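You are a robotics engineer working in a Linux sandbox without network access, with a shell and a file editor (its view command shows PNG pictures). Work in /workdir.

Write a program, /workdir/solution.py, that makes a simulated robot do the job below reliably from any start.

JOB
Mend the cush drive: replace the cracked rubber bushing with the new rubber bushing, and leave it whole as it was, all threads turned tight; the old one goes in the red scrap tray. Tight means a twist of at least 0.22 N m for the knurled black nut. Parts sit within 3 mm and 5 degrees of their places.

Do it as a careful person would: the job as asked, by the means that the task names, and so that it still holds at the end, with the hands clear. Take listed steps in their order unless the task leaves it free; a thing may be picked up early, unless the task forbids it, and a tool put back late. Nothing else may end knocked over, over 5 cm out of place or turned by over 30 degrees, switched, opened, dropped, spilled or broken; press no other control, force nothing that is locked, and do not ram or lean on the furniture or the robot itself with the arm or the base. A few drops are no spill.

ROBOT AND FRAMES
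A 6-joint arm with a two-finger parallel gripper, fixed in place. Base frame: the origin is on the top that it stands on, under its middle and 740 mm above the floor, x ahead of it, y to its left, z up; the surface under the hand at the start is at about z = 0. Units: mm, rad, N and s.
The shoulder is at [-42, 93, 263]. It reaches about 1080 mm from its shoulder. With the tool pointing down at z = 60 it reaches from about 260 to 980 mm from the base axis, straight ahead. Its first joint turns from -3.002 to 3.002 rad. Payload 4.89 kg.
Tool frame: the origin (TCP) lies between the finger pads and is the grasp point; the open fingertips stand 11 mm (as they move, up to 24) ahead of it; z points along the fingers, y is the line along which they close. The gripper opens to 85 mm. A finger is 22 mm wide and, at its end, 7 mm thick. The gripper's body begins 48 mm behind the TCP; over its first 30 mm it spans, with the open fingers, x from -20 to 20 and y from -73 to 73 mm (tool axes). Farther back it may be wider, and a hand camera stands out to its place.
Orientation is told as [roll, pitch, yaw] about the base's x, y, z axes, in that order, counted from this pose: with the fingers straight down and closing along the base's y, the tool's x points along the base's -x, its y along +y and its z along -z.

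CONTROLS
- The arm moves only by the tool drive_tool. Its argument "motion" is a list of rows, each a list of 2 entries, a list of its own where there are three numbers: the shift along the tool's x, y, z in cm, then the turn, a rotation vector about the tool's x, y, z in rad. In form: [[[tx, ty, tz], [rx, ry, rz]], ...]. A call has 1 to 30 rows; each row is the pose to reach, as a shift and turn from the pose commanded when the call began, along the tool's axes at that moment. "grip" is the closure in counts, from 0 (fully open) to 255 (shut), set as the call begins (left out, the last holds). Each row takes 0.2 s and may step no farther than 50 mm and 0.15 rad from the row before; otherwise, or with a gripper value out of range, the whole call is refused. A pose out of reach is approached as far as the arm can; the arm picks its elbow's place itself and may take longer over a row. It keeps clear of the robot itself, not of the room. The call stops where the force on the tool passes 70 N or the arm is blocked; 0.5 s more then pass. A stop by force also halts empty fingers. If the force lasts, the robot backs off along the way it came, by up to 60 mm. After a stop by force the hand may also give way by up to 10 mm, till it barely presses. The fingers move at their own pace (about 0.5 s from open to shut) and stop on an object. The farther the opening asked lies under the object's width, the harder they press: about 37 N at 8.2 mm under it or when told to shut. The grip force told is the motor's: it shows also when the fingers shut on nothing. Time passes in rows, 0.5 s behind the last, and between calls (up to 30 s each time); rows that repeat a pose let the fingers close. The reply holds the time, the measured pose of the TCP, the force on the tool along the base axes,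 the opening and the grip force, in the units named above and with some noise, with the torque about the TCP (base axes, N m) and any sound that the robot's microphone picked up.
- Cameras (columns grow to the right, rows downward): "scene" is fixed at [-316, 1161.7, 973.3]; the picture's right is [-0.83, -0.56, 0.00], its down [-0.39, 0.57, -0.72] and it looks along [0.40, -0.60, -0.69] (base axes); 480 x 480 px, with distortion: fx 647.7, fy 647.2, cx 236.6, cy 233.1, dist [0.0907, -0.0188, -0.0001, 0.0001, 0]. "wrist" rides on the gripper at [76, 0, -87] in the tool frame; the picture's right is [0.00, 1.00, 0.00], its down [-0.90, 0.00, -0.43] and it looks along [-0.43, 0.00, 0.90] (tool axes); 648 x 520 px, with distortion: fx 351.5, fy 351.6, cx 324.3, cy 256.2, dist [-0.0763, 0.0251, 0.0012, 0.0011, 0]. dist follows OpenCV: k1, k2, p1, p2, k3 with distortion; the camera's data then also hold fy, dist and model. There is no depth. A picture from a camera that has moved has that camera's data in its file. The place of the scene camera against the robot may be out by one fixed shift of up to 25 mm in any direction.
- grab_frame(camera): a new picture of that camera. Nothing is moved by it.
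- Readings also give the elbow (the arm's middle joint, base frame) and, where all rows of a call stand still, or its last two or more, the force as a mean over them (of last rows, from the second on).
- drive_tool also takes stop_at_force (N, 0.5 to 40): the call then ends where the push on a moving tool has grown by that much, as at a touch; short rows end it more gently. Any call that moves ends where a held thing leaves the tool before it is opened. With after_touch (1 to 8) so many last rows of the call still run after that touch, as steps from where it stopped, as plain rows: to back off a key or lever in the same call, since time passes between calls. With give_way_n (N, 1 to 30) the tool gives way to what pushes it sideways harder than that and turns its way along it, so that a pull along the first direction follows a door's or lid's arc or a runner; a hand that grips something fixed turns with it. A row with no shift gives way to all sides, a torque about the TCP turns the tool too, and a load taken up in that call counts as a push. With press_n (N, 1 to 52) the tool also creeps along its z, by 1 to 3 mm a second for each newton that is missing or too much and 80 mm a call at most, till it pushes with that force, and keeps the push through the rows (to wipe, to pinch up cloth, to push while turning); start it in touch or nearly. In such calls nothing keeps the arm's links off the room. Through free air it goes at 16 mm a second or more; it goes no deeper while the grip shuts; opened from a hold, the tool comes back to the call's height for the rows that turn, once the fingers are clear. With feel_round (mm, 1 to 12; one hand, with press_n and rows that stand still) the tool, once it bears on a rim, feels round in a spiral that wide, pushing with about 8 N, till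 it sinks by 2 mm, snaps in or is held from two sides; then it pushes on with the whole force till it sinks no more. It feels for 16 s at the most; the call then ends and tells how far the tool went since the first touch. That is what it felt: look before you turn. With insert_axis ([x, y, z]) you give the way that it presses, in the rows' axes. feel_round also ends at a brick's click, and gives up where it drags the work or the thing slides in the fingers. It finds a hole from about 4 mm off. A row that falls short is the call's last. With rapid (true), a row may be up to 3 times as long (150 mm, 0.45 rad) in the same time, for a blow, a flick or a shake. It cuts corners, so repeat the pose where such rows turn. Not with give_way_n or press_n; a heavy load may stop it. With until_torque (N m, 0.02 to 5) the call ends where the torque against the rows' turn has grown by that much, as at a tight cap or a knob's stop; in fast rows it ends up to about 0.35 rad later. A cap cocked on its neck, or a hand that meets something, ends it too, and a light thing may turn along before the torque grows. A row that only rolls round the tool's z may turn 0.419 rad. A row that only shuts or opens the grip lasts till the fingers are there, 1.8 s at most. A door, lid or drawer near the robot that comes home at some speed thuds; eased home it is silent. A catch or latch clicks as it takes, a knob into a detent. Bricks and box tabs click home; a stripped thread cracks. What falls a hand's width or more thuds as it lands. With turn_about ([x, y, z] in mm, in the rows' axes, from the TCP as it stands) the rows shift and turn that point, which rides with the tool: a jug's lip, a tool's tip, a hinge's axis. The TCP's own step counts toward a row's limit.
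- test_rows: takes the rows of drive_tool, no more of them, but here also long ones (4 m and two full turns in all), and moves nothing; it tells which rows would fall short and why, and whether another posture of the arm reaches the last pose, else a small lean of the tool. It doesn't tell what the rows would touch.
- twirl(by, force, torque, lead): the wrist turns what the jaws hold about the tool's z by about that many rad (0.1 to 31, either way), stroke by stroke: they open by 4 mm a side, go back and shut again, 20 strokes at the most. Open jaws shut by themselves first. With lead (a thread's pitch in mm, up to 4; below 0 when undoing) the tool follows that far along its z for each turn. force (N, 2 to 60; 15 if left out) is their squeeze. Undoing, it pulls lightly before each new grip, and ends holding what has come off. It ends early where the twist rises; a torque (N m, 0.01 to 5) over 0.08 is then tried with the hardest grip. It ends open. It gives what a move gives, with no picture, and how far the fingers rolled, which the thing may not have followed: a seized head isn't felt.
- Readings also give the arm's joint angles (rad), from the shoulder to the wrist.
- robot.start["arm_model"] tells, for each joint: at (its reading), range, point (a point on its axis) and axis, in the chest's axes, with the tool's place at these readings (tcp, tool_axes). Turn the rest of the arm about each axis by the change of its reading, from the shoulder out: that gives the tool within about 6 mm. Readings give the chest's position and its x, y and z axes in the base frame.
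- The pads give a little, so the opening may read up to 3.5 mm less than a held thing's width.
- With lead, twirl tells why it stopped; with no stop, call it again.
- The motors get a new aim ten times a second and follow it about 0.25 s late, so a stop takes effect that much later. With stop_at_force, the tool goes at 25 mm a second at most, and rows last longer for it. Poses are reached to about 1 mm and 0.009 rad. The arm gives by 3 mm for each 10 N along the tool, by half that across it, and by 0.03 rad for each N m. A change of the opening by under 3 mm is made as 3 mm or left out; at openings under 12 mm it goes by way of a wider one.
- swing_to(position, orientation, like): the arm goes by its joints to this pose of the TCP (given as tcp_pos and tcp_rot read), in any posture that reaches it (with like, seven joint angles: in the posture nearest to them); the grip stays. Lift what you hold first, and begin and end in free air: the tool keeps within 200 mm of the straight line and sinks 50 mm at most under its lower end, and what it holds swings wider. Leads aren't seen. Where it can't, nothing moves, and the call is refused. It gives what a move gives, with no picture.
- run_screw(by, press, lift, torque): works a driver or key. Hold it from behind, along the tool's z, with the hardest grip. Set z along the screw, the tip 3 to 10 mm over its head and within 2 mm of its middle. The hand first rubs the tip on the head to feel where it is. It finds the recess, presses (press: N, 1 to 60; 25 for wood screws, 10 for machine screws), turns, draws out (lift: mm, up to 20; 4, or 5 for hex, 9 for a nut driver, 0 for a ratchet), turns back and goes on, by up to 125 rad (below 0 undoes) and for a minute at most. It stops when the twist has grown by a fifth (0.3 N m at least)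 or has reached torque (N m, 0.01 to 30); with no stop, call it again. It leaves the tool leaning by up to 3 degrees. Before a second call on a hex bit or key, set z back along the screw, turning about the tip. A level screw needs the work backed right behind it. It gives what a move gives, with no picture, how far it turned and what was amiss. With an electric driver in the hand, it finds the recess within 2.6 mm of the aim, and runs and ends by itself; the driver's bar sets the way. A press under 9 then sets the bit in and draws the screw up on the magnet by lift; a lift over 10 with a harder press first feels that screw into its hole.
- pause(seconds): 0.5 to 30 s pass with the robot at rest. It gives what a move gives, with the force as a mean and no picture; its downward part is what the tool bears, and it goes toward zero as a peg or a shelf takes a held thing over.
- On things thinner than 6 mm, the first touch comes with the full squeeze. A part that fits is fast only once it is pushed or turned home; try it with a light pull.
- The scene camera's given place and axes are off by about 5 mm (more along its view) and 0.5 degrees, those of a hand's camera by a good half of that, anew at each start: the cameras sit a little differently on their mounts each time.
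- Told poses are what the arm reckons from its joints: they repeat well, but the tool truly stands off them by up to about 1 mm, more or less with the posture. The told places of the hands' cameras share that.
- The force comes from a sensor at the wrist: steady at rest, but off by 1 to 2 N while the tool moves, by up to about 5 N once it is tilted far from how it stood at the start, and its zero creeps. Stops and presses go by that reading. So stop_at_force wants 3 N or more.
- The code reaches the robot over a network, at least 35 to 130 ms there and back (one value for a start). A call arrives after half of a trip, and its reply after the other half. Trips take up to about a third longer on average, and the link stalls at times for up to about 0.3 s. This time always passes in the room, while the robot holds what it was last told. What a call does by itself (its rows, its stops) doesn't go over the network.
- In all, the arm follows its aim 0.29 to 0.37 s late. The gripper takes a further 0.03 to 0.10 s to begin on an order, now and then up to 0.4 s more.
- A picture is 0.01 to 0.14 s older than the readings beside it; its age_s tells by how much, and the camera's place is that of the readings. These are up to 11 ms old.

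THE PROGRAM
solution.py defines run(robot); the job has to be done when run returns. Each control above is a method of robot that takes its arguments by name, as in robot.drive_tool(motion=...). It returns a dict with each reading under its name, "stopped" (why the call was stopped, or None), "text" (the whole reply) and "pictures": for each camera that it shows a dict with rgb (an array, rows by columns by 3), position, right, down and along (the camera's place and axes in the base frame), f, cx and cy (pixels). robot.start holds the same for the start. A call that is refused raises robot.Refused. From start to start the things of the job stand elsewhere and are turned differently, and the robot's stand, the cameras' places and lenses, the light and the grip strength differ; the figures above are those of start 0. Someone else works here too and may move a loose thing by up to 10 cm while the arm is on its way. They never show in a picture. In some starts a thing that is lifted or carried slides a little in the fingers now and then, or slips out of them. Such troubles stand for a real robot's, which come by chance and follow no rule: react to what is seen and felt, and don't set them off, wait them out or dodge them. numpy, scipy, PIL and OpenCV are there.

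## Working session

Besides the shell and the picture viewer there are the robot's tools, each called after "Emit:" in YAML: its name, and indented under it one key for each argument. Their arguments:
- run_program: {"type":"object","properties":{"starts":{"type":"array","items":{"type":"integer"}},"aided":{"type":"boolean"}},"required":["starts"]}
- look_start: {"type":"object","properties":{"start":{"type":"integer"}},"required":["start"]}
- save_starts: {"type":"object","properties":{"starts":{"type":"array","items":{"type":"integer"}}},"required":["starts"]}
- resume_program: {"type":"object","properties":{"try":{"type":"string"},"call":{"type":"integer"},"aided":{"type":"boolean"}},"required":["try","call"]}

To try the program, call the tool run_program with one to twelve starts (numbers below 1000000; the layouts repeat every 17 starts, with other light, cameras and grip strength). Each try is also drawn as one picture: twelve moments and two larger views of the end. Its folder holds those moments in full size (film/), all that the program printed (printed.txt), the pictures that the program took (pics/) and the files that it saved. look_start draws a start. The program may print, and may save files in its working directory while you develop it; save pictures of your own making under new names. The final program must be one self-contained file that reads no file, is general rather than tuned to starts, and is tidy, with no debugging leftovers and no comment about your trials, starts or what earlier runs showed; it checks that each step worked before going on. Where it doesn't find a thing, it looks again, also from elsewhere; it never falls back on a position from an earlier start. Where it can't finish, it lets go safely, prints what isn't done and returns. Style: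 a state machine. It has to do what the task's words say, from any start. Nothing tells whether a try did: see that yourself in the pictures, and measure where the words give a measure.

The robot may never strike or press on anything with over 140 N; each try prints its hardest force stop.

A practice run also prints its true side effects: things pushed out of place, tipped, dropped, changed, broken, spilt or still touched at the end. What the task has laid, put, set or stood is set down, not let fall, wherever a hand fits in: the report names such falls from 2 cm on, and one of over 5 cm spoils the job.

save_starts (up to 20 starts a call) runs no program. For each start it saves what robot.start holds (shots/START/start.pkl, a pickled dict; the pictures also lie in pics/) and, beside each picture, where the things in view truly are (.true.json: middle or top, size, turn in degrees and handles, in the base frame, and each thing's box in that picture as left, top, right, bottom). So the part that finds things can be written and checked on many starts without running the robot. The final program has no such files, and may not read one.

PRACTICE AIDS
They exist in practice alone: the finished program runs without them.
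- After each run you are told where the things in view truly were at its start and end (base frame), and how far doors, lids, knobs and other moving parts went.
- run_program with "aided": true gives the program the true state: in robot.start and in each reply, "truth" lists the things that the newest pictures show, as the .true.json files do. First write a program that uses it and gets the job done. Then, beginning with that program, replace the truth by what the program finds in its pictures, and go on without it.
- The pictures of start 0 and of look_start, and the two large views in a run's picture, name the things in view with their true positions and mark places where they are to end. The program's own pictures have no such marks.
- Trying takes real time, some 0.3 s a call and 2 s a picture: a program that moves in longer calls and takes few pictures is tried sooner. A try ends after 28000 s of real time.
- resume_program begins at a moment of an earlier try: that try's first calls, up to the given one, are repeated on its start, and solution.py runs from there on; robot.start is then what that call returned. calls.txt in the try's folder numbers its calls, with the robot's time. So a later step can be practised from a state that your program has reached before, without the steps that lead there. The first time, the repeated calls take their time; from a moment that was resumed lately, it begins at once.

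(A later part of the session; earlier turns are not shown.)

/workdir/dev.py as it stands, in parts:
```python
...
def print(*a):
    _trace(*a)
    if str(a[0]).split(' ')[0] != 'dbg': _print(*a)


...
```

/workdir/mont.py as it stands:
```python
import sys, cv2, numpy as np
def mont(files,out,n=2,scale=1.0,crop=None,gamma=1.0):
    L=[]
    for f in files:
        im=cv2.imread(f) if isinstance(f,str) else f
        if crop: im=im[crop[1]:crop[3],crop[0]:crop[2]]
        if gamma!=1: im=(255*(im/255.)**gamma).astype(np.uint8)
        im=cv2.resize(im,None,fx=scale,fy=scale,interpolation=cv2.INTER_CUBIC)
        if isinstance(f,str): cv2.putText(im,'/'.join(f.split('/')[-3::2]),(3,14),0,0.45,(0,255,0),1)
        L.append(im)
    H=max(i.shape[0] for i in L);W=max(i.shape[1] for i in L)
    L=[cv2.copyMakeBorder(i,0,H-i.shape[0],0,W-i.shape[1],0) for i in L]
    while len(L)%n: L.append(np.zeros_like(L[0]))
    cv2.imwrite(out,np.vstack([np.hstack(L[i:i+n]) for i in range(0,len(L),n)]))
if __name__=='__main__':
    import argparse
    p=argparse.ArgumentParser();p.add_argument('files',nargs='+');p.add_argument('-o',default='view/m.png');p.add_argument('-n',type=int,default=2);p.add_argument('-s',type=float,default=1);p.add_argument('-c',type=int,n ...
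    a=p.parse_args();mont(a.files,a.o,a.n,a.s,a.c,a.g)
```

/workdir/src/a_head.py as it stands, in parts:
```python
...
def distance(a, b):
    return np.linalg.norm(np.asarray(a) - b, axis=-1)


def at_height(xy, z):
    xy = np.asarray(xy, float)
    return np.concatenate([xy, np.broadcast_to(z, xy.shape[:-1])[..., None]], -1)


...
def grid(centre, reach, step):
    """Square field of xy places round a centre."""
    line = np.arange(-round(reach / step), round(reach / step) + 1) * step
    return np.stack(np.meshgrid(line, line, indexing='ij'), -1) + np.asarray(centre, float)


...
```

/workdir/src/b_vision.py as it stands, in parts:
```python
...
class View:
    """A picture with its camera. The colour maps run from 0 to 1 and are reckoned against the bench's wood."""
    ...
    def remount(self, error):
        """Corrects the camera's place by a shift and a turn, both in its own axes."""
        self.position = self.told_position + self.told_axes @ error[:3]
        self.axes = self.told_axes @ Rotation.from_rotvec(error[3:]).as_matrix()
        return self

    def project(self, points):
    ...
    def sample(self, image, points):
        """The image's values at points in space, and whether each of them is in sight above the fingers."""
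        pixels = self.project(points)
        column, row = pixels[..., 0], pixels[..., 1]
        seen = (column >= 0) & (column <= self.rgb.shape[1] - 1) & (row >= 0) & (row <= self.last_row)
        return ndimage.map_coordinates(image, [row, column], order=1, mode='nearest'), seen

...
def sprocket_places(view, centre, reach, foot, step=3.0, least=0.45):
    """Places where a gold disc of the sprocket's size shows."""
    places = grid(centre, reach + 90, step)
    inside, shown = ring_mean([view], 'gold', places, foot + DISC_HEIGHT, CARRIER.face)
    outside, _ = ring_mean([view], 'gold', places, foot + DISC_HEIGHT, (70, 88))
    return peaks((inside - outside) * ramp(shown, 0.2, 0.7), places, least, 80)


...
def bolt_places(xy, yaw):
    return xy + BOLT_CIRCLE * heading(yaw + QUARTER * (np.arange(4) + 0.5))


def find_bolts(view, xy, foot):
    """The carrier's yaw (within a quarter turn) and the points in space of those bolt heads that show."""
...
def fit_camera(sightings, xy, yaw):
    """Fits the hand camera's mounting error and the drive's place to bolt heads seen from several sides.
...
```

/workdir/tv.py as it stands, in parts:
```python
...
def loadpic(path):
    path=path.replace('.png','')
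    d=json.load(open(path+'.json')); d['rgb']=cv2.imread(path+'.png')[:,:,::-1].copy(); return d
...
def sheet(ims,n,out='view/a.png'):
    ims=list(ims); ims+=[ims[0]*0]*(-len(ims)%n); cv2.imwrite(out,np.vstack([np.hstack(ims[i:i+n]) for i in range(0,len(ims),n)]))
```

View /workdir/runs/041_start60/film.png

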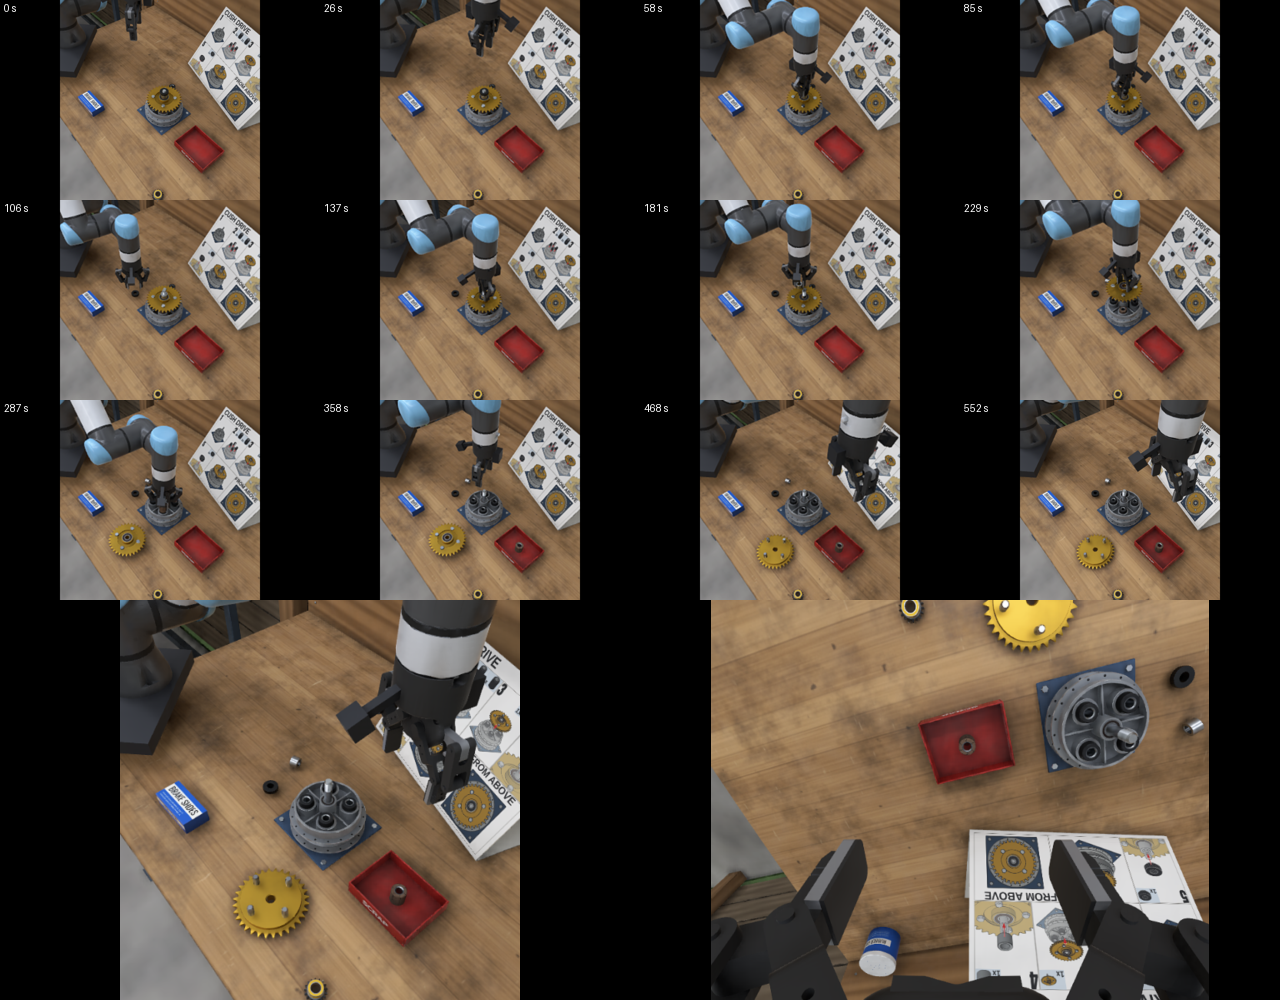

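```bash
cd /workdir; ls runs/041_start60 runs/041_start60/pics | head -220 | tr '\n' ' '; sed -n 225,262p runs/041_start60/calls.txt | cut -c1-220
```

```text
runs/041_start60: calls.txt film film.png pics printed.txt solution.py  runs/041_start60/pics: 000_scene.json 000_scene.png 000_wrist.json 000_wrist.png 002_wrist.json 002_wrist.png 007_wrist.json 007_wrist.png 009_wrist.json 009_wrist.png 011_wrist.json 011_wrist.png 015_wrist.json 015_wrist.png 017_wrist.json 017_wrist.png 020_wrist.json 020_wrist.png 074_wrist.json 074_wrist.png 076_wrist.json 076_wrist.png 078_wrist.json 078_wrist.png 082_wrist.json 082_wrist.png 084_wrist.json 084_wrist.png 086_wrist.json 086_wrist.png 089_wrist.json 089_wrist.png 108_wrist.json 108_wrist.png 110_wrist.json 110_wrist.png 112_wrist.json 112_wrist.png 115_wrist.json 115_wrist.png 118_wrist.json 118_wrist.png 120_wrist.json 120_wrist.png 141_wrist.json 141_wrist.png 144_wrist.json 144_wrist.png 146_wrist.json 146_wrist.png 149_wrist.json 149_wrist.png 151_wrist.json 151_wrist.png 153_wrist.json 153_wrist.png 156_wrist.json 156_wrist.png 176_wrist.json 176_wrist.png 178_wrist.json 178_wrist.png 180_wrist.json 180_wrist.png 184_wrist.json 184_wrist.png 186_wrist.json 186_wrist.png 188_wrist.json 188_wrist.png 190_wrist.json 190_wrist.png 192_wrist.json 192_wrist.png 194_wrist.json 194_wrist.png 198_wrist.json 198_wrist.png 218_wrist.json 218_wrist.png 220_wrist.json 220_wrist.png 222_wrist.json 222_wrist.png 225_wrist.json 225_wrist.png 227_wrist.json 227_wrist.png 229_wrist.json 229_wrist.png 234_wrist.json 234_wrist.png 236_wrist.json 236_wrist.png 254_wrist.json 254_wrist.png 257_wrist.json 257_wrist.png 259_wrist.json 259_wrist.png 262_wrist.json 262_wrist.png 264_wrist.json 264_wrist.png 266_wrist.json 266_wrist.png 269_wrist.json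 269_wrist.png 271_wrist.json 271_wrist.png 284_wrist.json 284_wrist.png 286_wrist.json 286_wrist.png 288_wrist.json 288_wrist.png 292_wrist.json 292_wrist.png 294_wrist.json 294_wrist.png 296_wrist.json 296_wrist.png 298_wrist.json 298_wrist.png 300_wrist.json 300_wrist.png 302_wrist.json 302_wrist.png 306_wrist.json 306_wrist.png 308_wrist.json 308_wrist.png 310_wrist.json 310_wrist.png 313_wrist.json 313_wrist.png 315_wrist.json 315_wrist.png 318_wrist.json 318_wrist.png 320_wrist.json 320_wrist.png 323_wrist.json 323_wrist.png 326_wrist.json 326_wrist.png 329_wrist.json 329_wrist.png 331_wrist.json 331_wrist.png 334_wrist.json 334_wrist.png 336_wrist.json 336_wrist.png 339_wrist.json 339_wrist.png 341_wrist.json 341_wrist.png 349_wrist.json 349_wrist.png 351_wrist.json 351_wrist.png 353_wrist.json 353_wrist.png 356_wrist.json 356_wrist.png 358_wrist.json 358_wrist.png 360_wrist.json 360_wrist.png 362_wrist.json 362_wrist.png 365_wrist.json 365_wrist.png 367_wrist.json 367_wrist.png 370_wrist.json 370_wrist.png 372_wrist.json 372_wrist.png 374_wrist.json 374_wrist.png 377_wrist.json 377_wrist.png 379_wrist.json 379_wrist.png 382_wrist.json 382_wrist.png 385_wrist.json 385_wrist.png 388_wrist.json 388_wrist.png 390_wrist.json 390_wrist.png 393_wrist.json 393_wrist.png 395_wrist.json 395_wrist.png 398_wrist.json 398_wrist.png 400_wrist.json 400_wrist.png 403_wrist.json 403_wrist.png 405_wrist.json 405_wrist.png 225 365.8 s drive_tool
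226 365.9 s grab_frame
227 368.0 s drive_tool
228 368.1 s grab_frame
229 370.6 s drive_tool
230 373.1 s drive_tool
231 373.2 s grab_frame
232 374.8 s drive_tool
233 374.9 s grab_frame
234 376.3 s drive_tool
235 378.2 s drive_tool
236 379.5 s drive_tool
237 380.6 s drive_tool
238 383.8 s drive_tool
239 385.1 s drive_tool
240 386.2 s drive_tool
241 387.3 s drive_tool
242 389.0 s drive_tool
243 390.5 s drive_tool
244 391.8 s drive_tool
245 391.9 s grab_frame
246 394.1 s drive_tool
247 394.1 s grab_frame
248 396.2 s drive_tool
249 396.3 s grab_frame
250 397.9 s drive_tool
251 399.4 s drive_tool
252 399.4 s grab_frame
253 401.6 s drive_tool
254 401.6 s grab_frame
255 403.8 s drive_tool
256 404.0 s grab_frame
257 407.8 s drive_tool
258 407.9 s grab_frame
259 410.0 s drive_tool
260 410.1 s grab_frame
261 412.2 s drive_tool
262 412.3 s grab_frame
```

```bash
cd /workdir && cat /tmp/a3.py /tmp/p3.py; python3 /tmp/a3.py 2>&1 | tail -60 | cut -c1-200
```

```text
import glob,re,json,os,sys,numpy as np
pre=sys.argv[1:] or ['0']
for d in sorted(sum([glob.glob(f'/workdir/runs/{p}*') for p in pre],[])):
    f=d+'/trace.txt'
    if not os.path.exists(f): continue
    T=open(f).read().split('\n')
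    ax=[l for l in T if l.startswith('axle')]
    if not ax: continue
    ax=np.array(json.loads(re.search(r'\[.*?\]',ax[0]).group()))
    for i,l in enumerate(T):
        if 'slipped out' in l and 'rig' not in T[i-1] and 'RIG' not in T[i-2]:
            m=re.search(r'p(\[.*?\])',T[i-1])
            if not m: continue
            p=np.array(json.loads(m.group(1)))
            nx=[x for x in T[i:i+60] if 'PIC (' in x]
            o=''
            if nx:
                c,yaw,tilt=eval(nx[min(5,len(nx)-1)].split('PIC ')[1].split(') (')[0].rstrip(')')+')'); c=np.array(c)
                o=f'-> r{np.linalg.norm(c[:2]-ax):.0f} z{c[2]:.0f} tilt{tilt} moved{np.linalg.norm(c[:2]-p[:2]):.0f}'
            print(os.path.basename(d),l.split(':')[0],f'r{np.linalg.norm(p[:2]-ax):.0f} tcpz{p[2]:.0f}',o)

_follow = Arm.follow
def _dropping(arm, line):
    job = arm.robot.job
    if job.part is not job.carrier: return _follow(arm, line)
    Arm.follow = _follow
    r = arm.robot.rng.uniform(10, 110); line = np.array(line); k = int(np.argmax((distance(line[:, :2], job.axle) > r) != (distance(line[0, :2], job.axle) > r)))
    _follow(arm, line[:k + 1]); arm.open_to(60); print('RIG dropped at', round(r), round(job.held_foot))
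    raise Trouble('rig')
Arm.follow = _dropping
Job.MOST_TRIES = 10
Job.give_up = lambda self: State.DONE
018_start11 PARK r0 tcpz240 -> r0 z133 tilt0 moved0
018_start12 PARK r200 tcpz216 -> r516 z21 tilt0 moved336
018_start13 PARK r181 tcpz240 -> r43 z61 tilt0 moved193
018_start13 TAKE_OUT r42 tcpz113 -> r43 z61 tilt0 moved1
018_start13 SCRAP r166 tcpz247 -> r43 z61 tilt0 moved209
018_start9 FIT r196 tcpz204 -> r1 z162 tilt0 moved196
023_start10 FIT (nut) r160 tcpz174 -> r260 z7 tilt180 moved146
023_start8 TAKE_OUT (collar) r0 tcpz151 -> r1 z108 tilt0 moved1
023_start8 PARK (sprocket carrier) r199 tcpz206 -> r160 z21 tilt0 moved40
023_start8 SCRAP (cracked bushing) r42 tcpz130 -> r40 z74 tilt48 moved6
024_start21 PARK (collar) r179 tcpz73 -> r282 z9 tilt0 moved113
024_start21 FIT (sprocket carrier) r198 tcpz206 -> r202 z21 tilt0 moved4
024_start24 PARK (sprocket carrier) r179 tcpz206 
024_start24 FIT (new bushing) r120 tcpz184 
024_start25 SCRAP (cracked bushing) r43 tcpz130 -> r43 z61 tilt0 moved0
034_start17 PARK (sprocket carrier) r57 tcpz180 -> r77 z54 tilt59 moved21
034_start18 PARK (nut) r156 tcpz69 -> r155 z7 tilt0 moved1
034_start26 PARK (sprocket carrier) r48 tcpz180 -> r24 z112 tilt54 moved25
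034_start26 PARK (sprocket carrier) r129 tcpz126 -> r150 z21 tilt0 moved21
034_start27 PARK (collar) r68 tcpz139 -> r2457 z-727 tilt90 moved2457
035_start34 PARK (sprocket carrier) r191 tcpz104 -> r171 z21 tilt0 moved21
035_start34 FIT (new bushing) r123 tcpz97 -> r178 z14 tilt90 moved88
035_start34 TIP_OVER (new bushing) r174 tcpz94 -> r181 z14 tilt90 moved86
035_start34 TIP_OVER (new bushing) r131 tcpz91 -> r180 z14 tilt90 moved163
035_start34 FIT (new bushing) r51 tcpz120 -> r105 z16 tilt180 moved60
035_start35 FIT (collar) r97 tcpz137 -> r184 z9 tilt180 moved91
036_start42 TAKE_OUT (collar) r0 tcpz167 -> r0 z108 tilt0 moved0
036_start45 PARK (collar) r58 tcpz154 -> r223 z13 tilt90 moved174
036_start45 TIP_OVER (collar) r161 tcpz34 
036_start45 FIT (nut) r108 tcpz121 
036_start45 FIT (nut) r153 tcpz75 
036_start45 PARK (nut) r125 tcpz93 
037_start35 PARK (collar) r76 tcpz138 
037_start35 FISH_OUT (collar) r120 tcpz53 -> r187 z9 tilt180 moved294
037_start35 FISH_OUT (collar) r58 tcpz142 -> r153 z9 tilt0 moved118
037_start35 FIT (collar) r149 tcpz76 -> r149 z9 tilt0 moved1
037_start45 PARK (collar) r90 tcpz146 -> r479 z13 tilt90 moved444
037_start45 FIT (nut) r164 tcpz76 -> r165 z7 tilt0 moved1
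037_start45 FIT (nut) r122 tcpz91 -> r166 z7 tilt0 moved48
038_start35 FIT (collar) r162 tcpz76 -> r162 z9 tilt0 moved1
038_start35 PARK (collar) r162 tcpz49 -> r161 z13 tilt90 moved1
038_start35 FIT (collar) r112 tcpz114 -> r122 z9 tilt0 moved10
038_start35 PARK (collar) r163 tcpz75 -> r199 z13 tilt90 moved37
038_start35 PARK (collar) r101 tcpz140 -> r111 z13 tilt90 moved29
038_start45 FISH_OUT (collar) r110 tcpz87 -> r106 z11 tilt168 moved45
038_start45 TIP_OVER (collar) r186 tcpz92 -> r139 z13 tilt90 moved69
040_start33 FISH_OUT (collar) r99 tcpz51 -> r104 z13 tilt90 moved13
```

```bash
cd /workdir && grep -h "dbg EXP" runs/0[23]*/trace.txt | grep -v "collar\|nut" | cut -c1-160 | head -90
```

```text
(no output)
```

```bash
cd /workdir && grep -A45 "RIG dropped at\|RIG dropped sprocket" runs/0*/trace.txt | awk '/RIG/{print; n=0} /PIC \(/{if(n++==3)print}' | cut -c1-130 | sed 's/trace.txt.//' | paste - - | cut -c6-200 | head -60; grep -h -A6 "== PARK sprocket" runs/035_start3[0-3]/trace.txt | cut -c1-150 | head -30
```

```text
033_start20/RIG dropped at 58.0 123	runs/033_start20/  140 PIC ([666.0, -457.0, 44.0], 122.0, 180)
033_start20/-- sprocket carrier LOST UPRIGHT [ 532.4 -314.3] foot 57.0 yaw 45 goal BENCH tries 2 (after call 144)	runs/033_start20/  153 PIC ([666.0, -457.0, 44.0], 122.0, 180)
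034_start18/RIG dropped at 31 123	runs/034_start18/  123 PIC ([458.0, -313.0, 48.0], -91.0, 52)
034_start18/-- sprocket carrier LOST UPRIGHT [ 533.9 -314.5] foot 57.0 yaw 45 goal BENCH tries 2 (after call 127)	runs/034_start18/  137 PIC ([458.0, -313.0, 48.0], -91.0, 52)
034_start19/RIG dropped at 34 123	runs/034_start19/  124 PIC ([360.0, -539.0, 42.0], -146.0, 46)
034_start19/-- sprocket carrier LOST UPRIGHT [ 393.1 -456. ] foot 57.0 yaw 45 goal BENCH tries 2 (after call 128)	runs/034_start19/  139 PIC ([360.0, -539.0, 42.0], -146.0, 46)
034_start21/RIG dropped at 81 117	runs/034_start21/  125 PIC ([707.0, -450.0, 21.0], -61.0, 0)
034_start21/-- sprocket carrier LOST UPRIGHT [ 491.4 -357. ] foot 57.0 yaw 45 goal BENCH tries 2 (after call 129)	runs/034_start21/  138 PIC ([707.0, -450.0, 21.0], -61.0, 0)
034_start21/-- sprocket carrier BENCH UPRIGHT [ 707.5 -450.1] foot 0.0 yaw 28 goal BENCH tries 2 (after call 138)	runs/034_start21/-- cracked bushing HOME UPRIGHT None foot 0.0 yaw 0 goal TRAY tr
034_start22/RIG dropped at 13 123	runs/034_start22/  122 PIC ([600.0, -168.0, 111.0], 1.0, 52)
034_start22/-- sprocket carrier LOST UPRIGHT [ 600.5 -144.5] foot 57.0 yaw -0 goal BENCH tries 2 (after call 126)	runs/034_start22/  135 PIC ([600.0, -168.0, 111.0], 1.0, 52)
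034_start23/RIG dropped at 90 91	runs/034_start23/  127 PIC ([576.0, -470.0, 21.0], 131.0, 0)
034_start23/-- sprocket carrier LOST UPRIGHT [ 456.7 -392.9] foot 57.0 yaw 45 goal BENCH tries 2 (after call 131)	runs/034_start23/  140 PIC ([576.0, -470.0, 21.0], 131.0, 0)
034_start23/-- sprocket carrier BENCH UPRIGHT [ 576.4 -469.9] foot 0.0 yaw 40 goal BENCH tries 2 (after call 140)	runs/034_start23/-- cracked bushing HOME UPRIGHT None foot 0.0 yaw 0 goal TRAY tr
034_start28/RIG dropped at 60 123	runs/034_start28/  124 PIC ([482.0, 181.0, 26.0], 107.0, 6)
034_start28/-- sprocket carrier LOST UPRIGHT [599.9  95.1] foot 57.0 yaw 0 goal BENCH tries 2 (after call 128)	runs/034_start28/  139 PIC ([482.0, 181.0, 26.0], 107.0, 6)
034_start29/RIG dropped at 79 123	runs/034_start29/  126 PIC ([637.0, -479.0, 21.0], -35.0, 180)
034_start29/-- sprocket carrier LOST UPRIGHT [ 490.5 -356.6] foot 57.0 yaw 45 goal BENCH tries 2 (after call 130)	runs/034_start29/  139 PIC ([637.0, -479.0, 21.0], -35.0, 180)
036_start45/RIG dropped sprocket carrier at r94 foot87 tilt0.00	runs/036_start45/  157 PIC ([589.0, 186.0, 43.0], -141.0, 43)
036_start45/-- sprocket carrier LOST UPRIGHT [599.3  95.4] foot 57.0 yaw 0 goal BENCH tries 2 (after call 161)	runs/036_start45/  172 PIC ([589.0, 186.0, 43.0], -141.0, 43)
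036_start45/RIG dropped sprocket carrier at r210 foot50 tilt0.00	runs/036_start45/  198 PIC ([513.0, 287.0, 21.0], -125.0, 0)
036_start45/-- sprocket carrier BENCH UPRIGHT [511.9 286.6] foot 0.0 yaw -34 goal BENCH tries 4 (after call 210)	runs/036_start45/-- cracked bushing HOME UPRIGHT None foot 0.0 yaw 0 goal TRAY tri
036_start45/-- cracked bushing HOME UPRIGHT [569.3 125.3] foot 45.0 yaw 0 goal TRAY tries 0 (after call 210)	
== PARK sprocket carrier (after call 106)
  107 t194.4 19r  p[-41.3,632.0,102.2] r[0.0,0.0,-2.824] q-1.9 F[0.6,-0.1,-4.9] T0.01 w44.1  
  108 t195.6 2r  p[-41.2,631.9,102.4] r[0.0,0.0,-2.881] q-1.9 F[0.6,-0.5,-4.6] T0.01 w44.1  
  109 t198.9 14r {'stop_at_force': 4} p[-41.2,632.3,57.0] r[0.002,0.001,-2.881] q-1.9 F[0.2,0.9,-2.8] T0.01 w44.1 TOUCH 
  110 t200.3 2r {'grip': 87} p[-41.2,632.2,57.0] r[0.0,0.001,-2.881] q-1.9 F[0.35,0.19,-0.67] T0.01 w56.7  
  111 t201.4 2r  p[-41.2,632.2,101.4] r[0.0,0.001,-2.881] q-1.9 F[0.6,-0.3,-0.3] T0.02 w56.7  
== REVIEW sprocket carrier (after call 111)
--
== PARK sprocket carrier (after call 107)
  108 t188.7 19r  p[240.9,650.9,101.8] r[0.0,-0.003,2.665] q-1.6 F[0.6,-0.9,-4.1] T0.02 w44.0  
  109 t189.8 2r  p[240.9,650.9,102.2] r[0.0,-0.004,2.621] q-1.5 F[0.0,-0.8,-4.6] T0.01 w44.0  
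  110 t193.1 14r {'stop_at_force': 4} p[240.6,651.5,56.4] r[0.002,-0.004,2.621] q-1.5 F[0.2,-0.4,-4.0] T0.01 w44.0 TOUCH 
  111 t194.4 2r {'grip': 87} p[240.6,651.6,56.5] r[0.002,-0.004,2.621] q-1.5 F[0.11,-0.42,-0.28] T0.01 w56.8  
  112 t195.5 2r  p[240.4,652.0,101.7] r[0.0,-0.004,2.621] q-1.5 F[0.2,-1.0,0.1] T-0.01 w56.8  
== REVIEW sprocket carrier (after call 112)
--
== PARK sprocket carrier (after call 107)
  108 t182.6 20r  p[622.8,-145.3,101.3] r[-0.001,-0.004,1.14] q-1.6 F[-0.5,0.2,-5.1] T0.01 w44.0  
  109 t183.8 2r  p[622.7,-145.3,100.8] r[-0.002,-0.002,1.042] q-1.5 F[0.4,0.2,-4.8] T0.0 w44.0  
  110 t186.8 14r {'stop_at_force': 4} p[622.8,-145.5,56.5] r[-0.002,-0.002,1.04] q-1.5 F[-0.6,0.6,-4.4] T0.01 w44.0 TOUCH 
  111 t188.1 2r {'grip': 87} p[622.8,-145.5,56.5] r[-0.002,-0.002,1.04] q-1.5 F[-0.75,0.65,-0.29] T0.0 w56.8  
  112 t189.1 2r  p[622.8,-145.4,101.5] r[-0.002,-0.002,1.04] q-1.5 F[-0.3,0.7,-0.2] T0.0 w56.8  
== REVIEW sprocket carrier (after call 112)
--
== PARK sprocket carrier (after call 107)
  108 t185.0 19r  p[8.8,513.8,101.4] r[0.0,0.003,-2.817] q-2.1 F[-1.3,-0.1,-4.8] T0.0 w43.9  
  109 t186.1 2r  p[8.9,513.8,101.5] r[0.0,0.004,-2.882] q-2.0 F[-1.1,-0.5,-5.4] T-0.01 w43.9  
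  110 t189.3 14r {'stop_at_force': 4} p[8.7,513.7,56.2] r[0.0,0.004,-2.882] q-2.0 F[-1.5,-0.1,-4.8] T-0.02 w43.9 TOUCH 
  111 t190.6 2r {'grip': 87} p[8.8,513.7,56.2] r[0.0,0.004,-2.882] q-2.0 F[-1.3,-0.1,-0.65] T-0.01 w56.4  
  112 t191.7 2r  p[8.9,513.5,101.3] r[0.0,0.004,-2.882] q-2.0 F[-0.7,-0.2,-0.6] T0.0 w56.4  
```

```bash
cd /workdir && cat > /tmp/v2.py <<'E'
import sys; sys.path.insert(0,'/workdir')
from tv import *
ims=[cv2.imread(f'runs/041_start60/pics/{n}_wrist.png') for n in (284,288,292,298,300,302)]
sheet(ims,3)
E
python3 /tmp/v2.py
```

```text
(no output)
```

View /workdir/view/a.png

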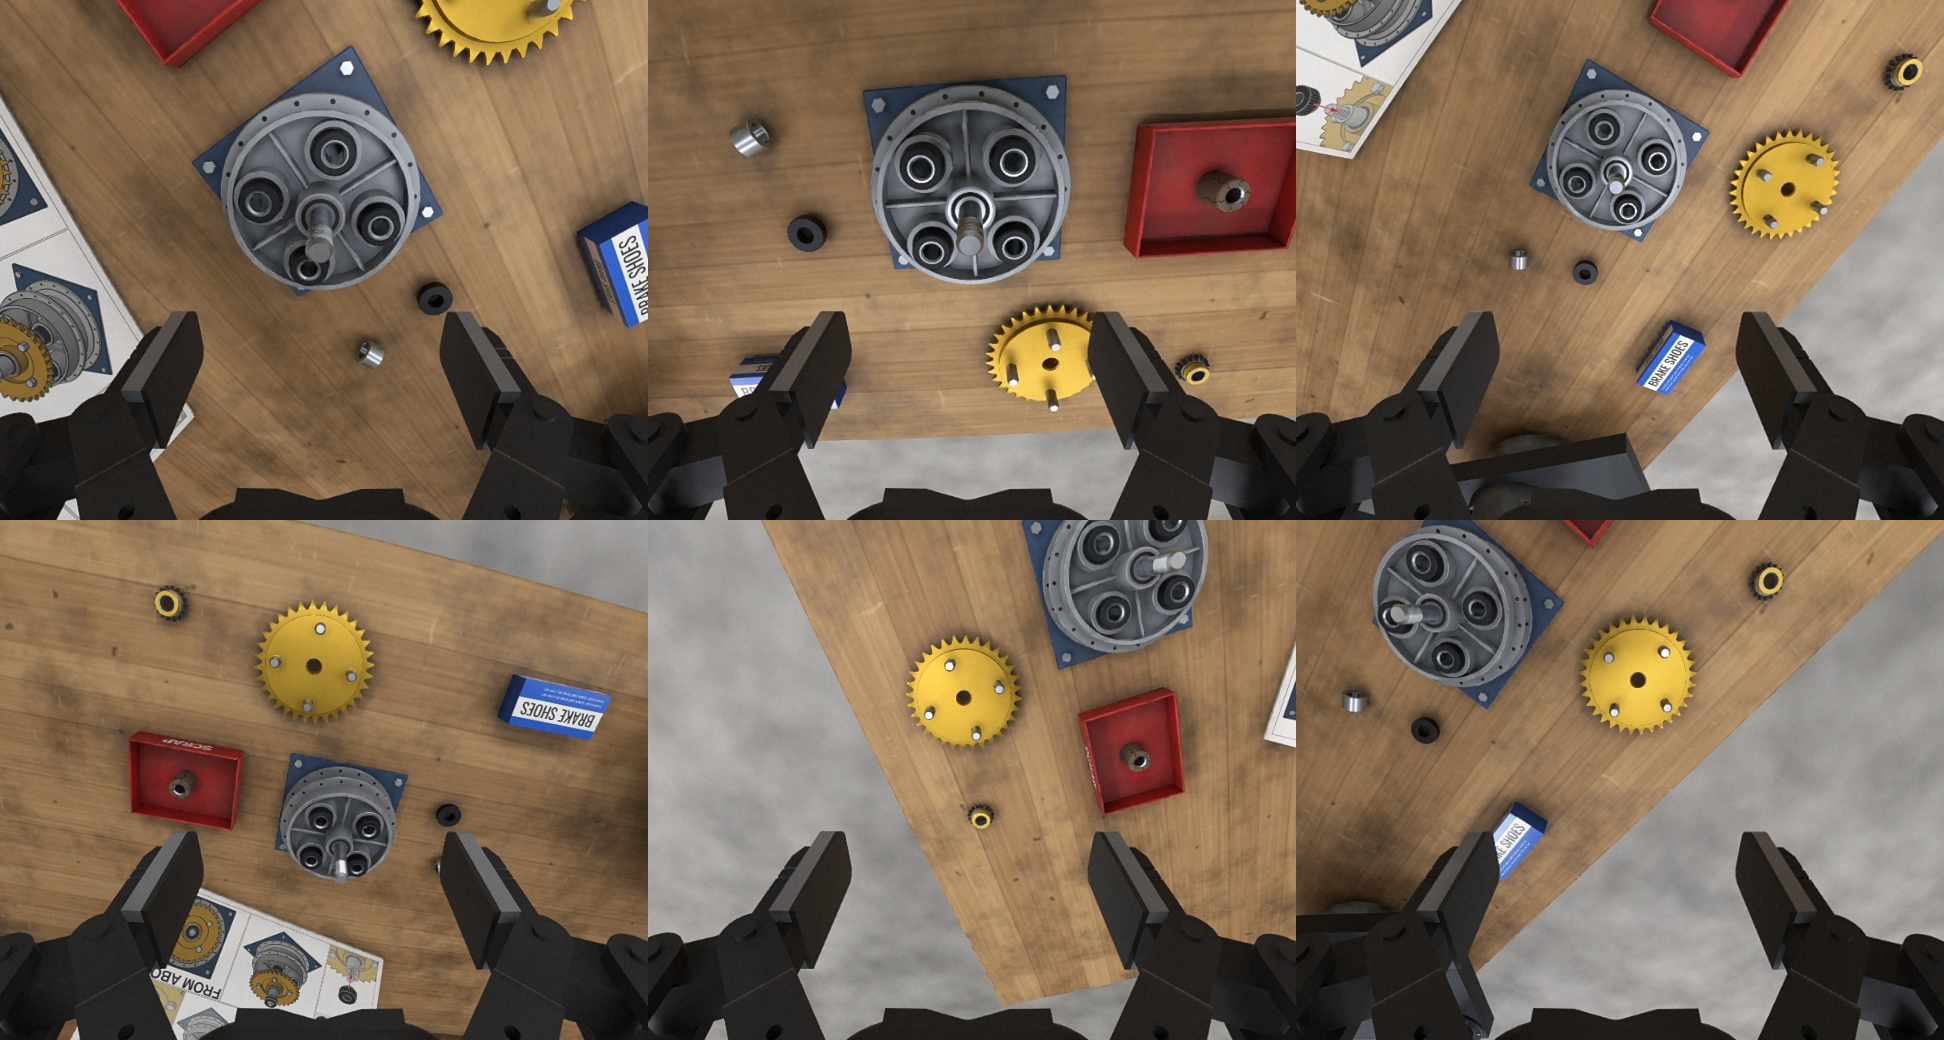

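```bash
cd /workdir && cat > /tmp/g1.py <<'E'
import sys; sys.path.insert(0,'/workdir')
from tv import *
D='runs/041_start60/pics/'
V={n:View(loadpic(D+f'{n:03d}_wrist')) for n in (2,7,9,11,15,17,20,288,292,294,296,298,300,302)}
for v in V.values(): v.last_row=320
axle=np.array([534,-315.]); yaw=np.radians(45); err=np.zeros(6)
for _ in range(3):
    S=[]
    for n in (7,9,11,15,17,20):
        v=V[n].remount(err)
        for xy in sprocket_places(v,axle,20,57,2)[:1]:
            for b in find_bolts(v,xy,57)[1].values():
                S.append((v,distance(bolt_places(xy,yaw),b[:2]).argmin(),v.project(b)))
    err,axle,yaw,miss=fit_camera(S,axle,yaw)
print(err.tolist(),axle.tolist(),yaw,miss)
for v in V.values(): v.remount(err)
xy=sprocket_places(V[298],axle,400,16-37,2)[0]; print(xy)
rows=[]
for z in (10,16,20,42):
    ims=[]
    for n in (288,292,298,300,302):
        P=at_height(grid(xy,80,0.5),z)
        im=np.stack([V[n].sample(V[n].rgb[...,k].astype(np.float32),P)[0] for k in (2,1,0)],-1).astype(np.uint8).copy()
        for k in range(0,321,40): cv2.line(im,(k,0),(k,320),(255,0,0),1); cv2.line(im,(0,k),(320,k),(255,0,0),1)
        ims.append(im)
    rows+=ims
sheet(rows,5)
E
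python3 /tmp/g1.py
```

```text
[1.0401014393527785, -0.3685339874836541, -2.814110008424467, -0.007193786842198614, 0.002040091209418798, 0.00044175696304821633] [533.740948740392, -314.24954677956885] 0.782624492125331 0.13233390181599702
[ 445.74 -504.25]
```

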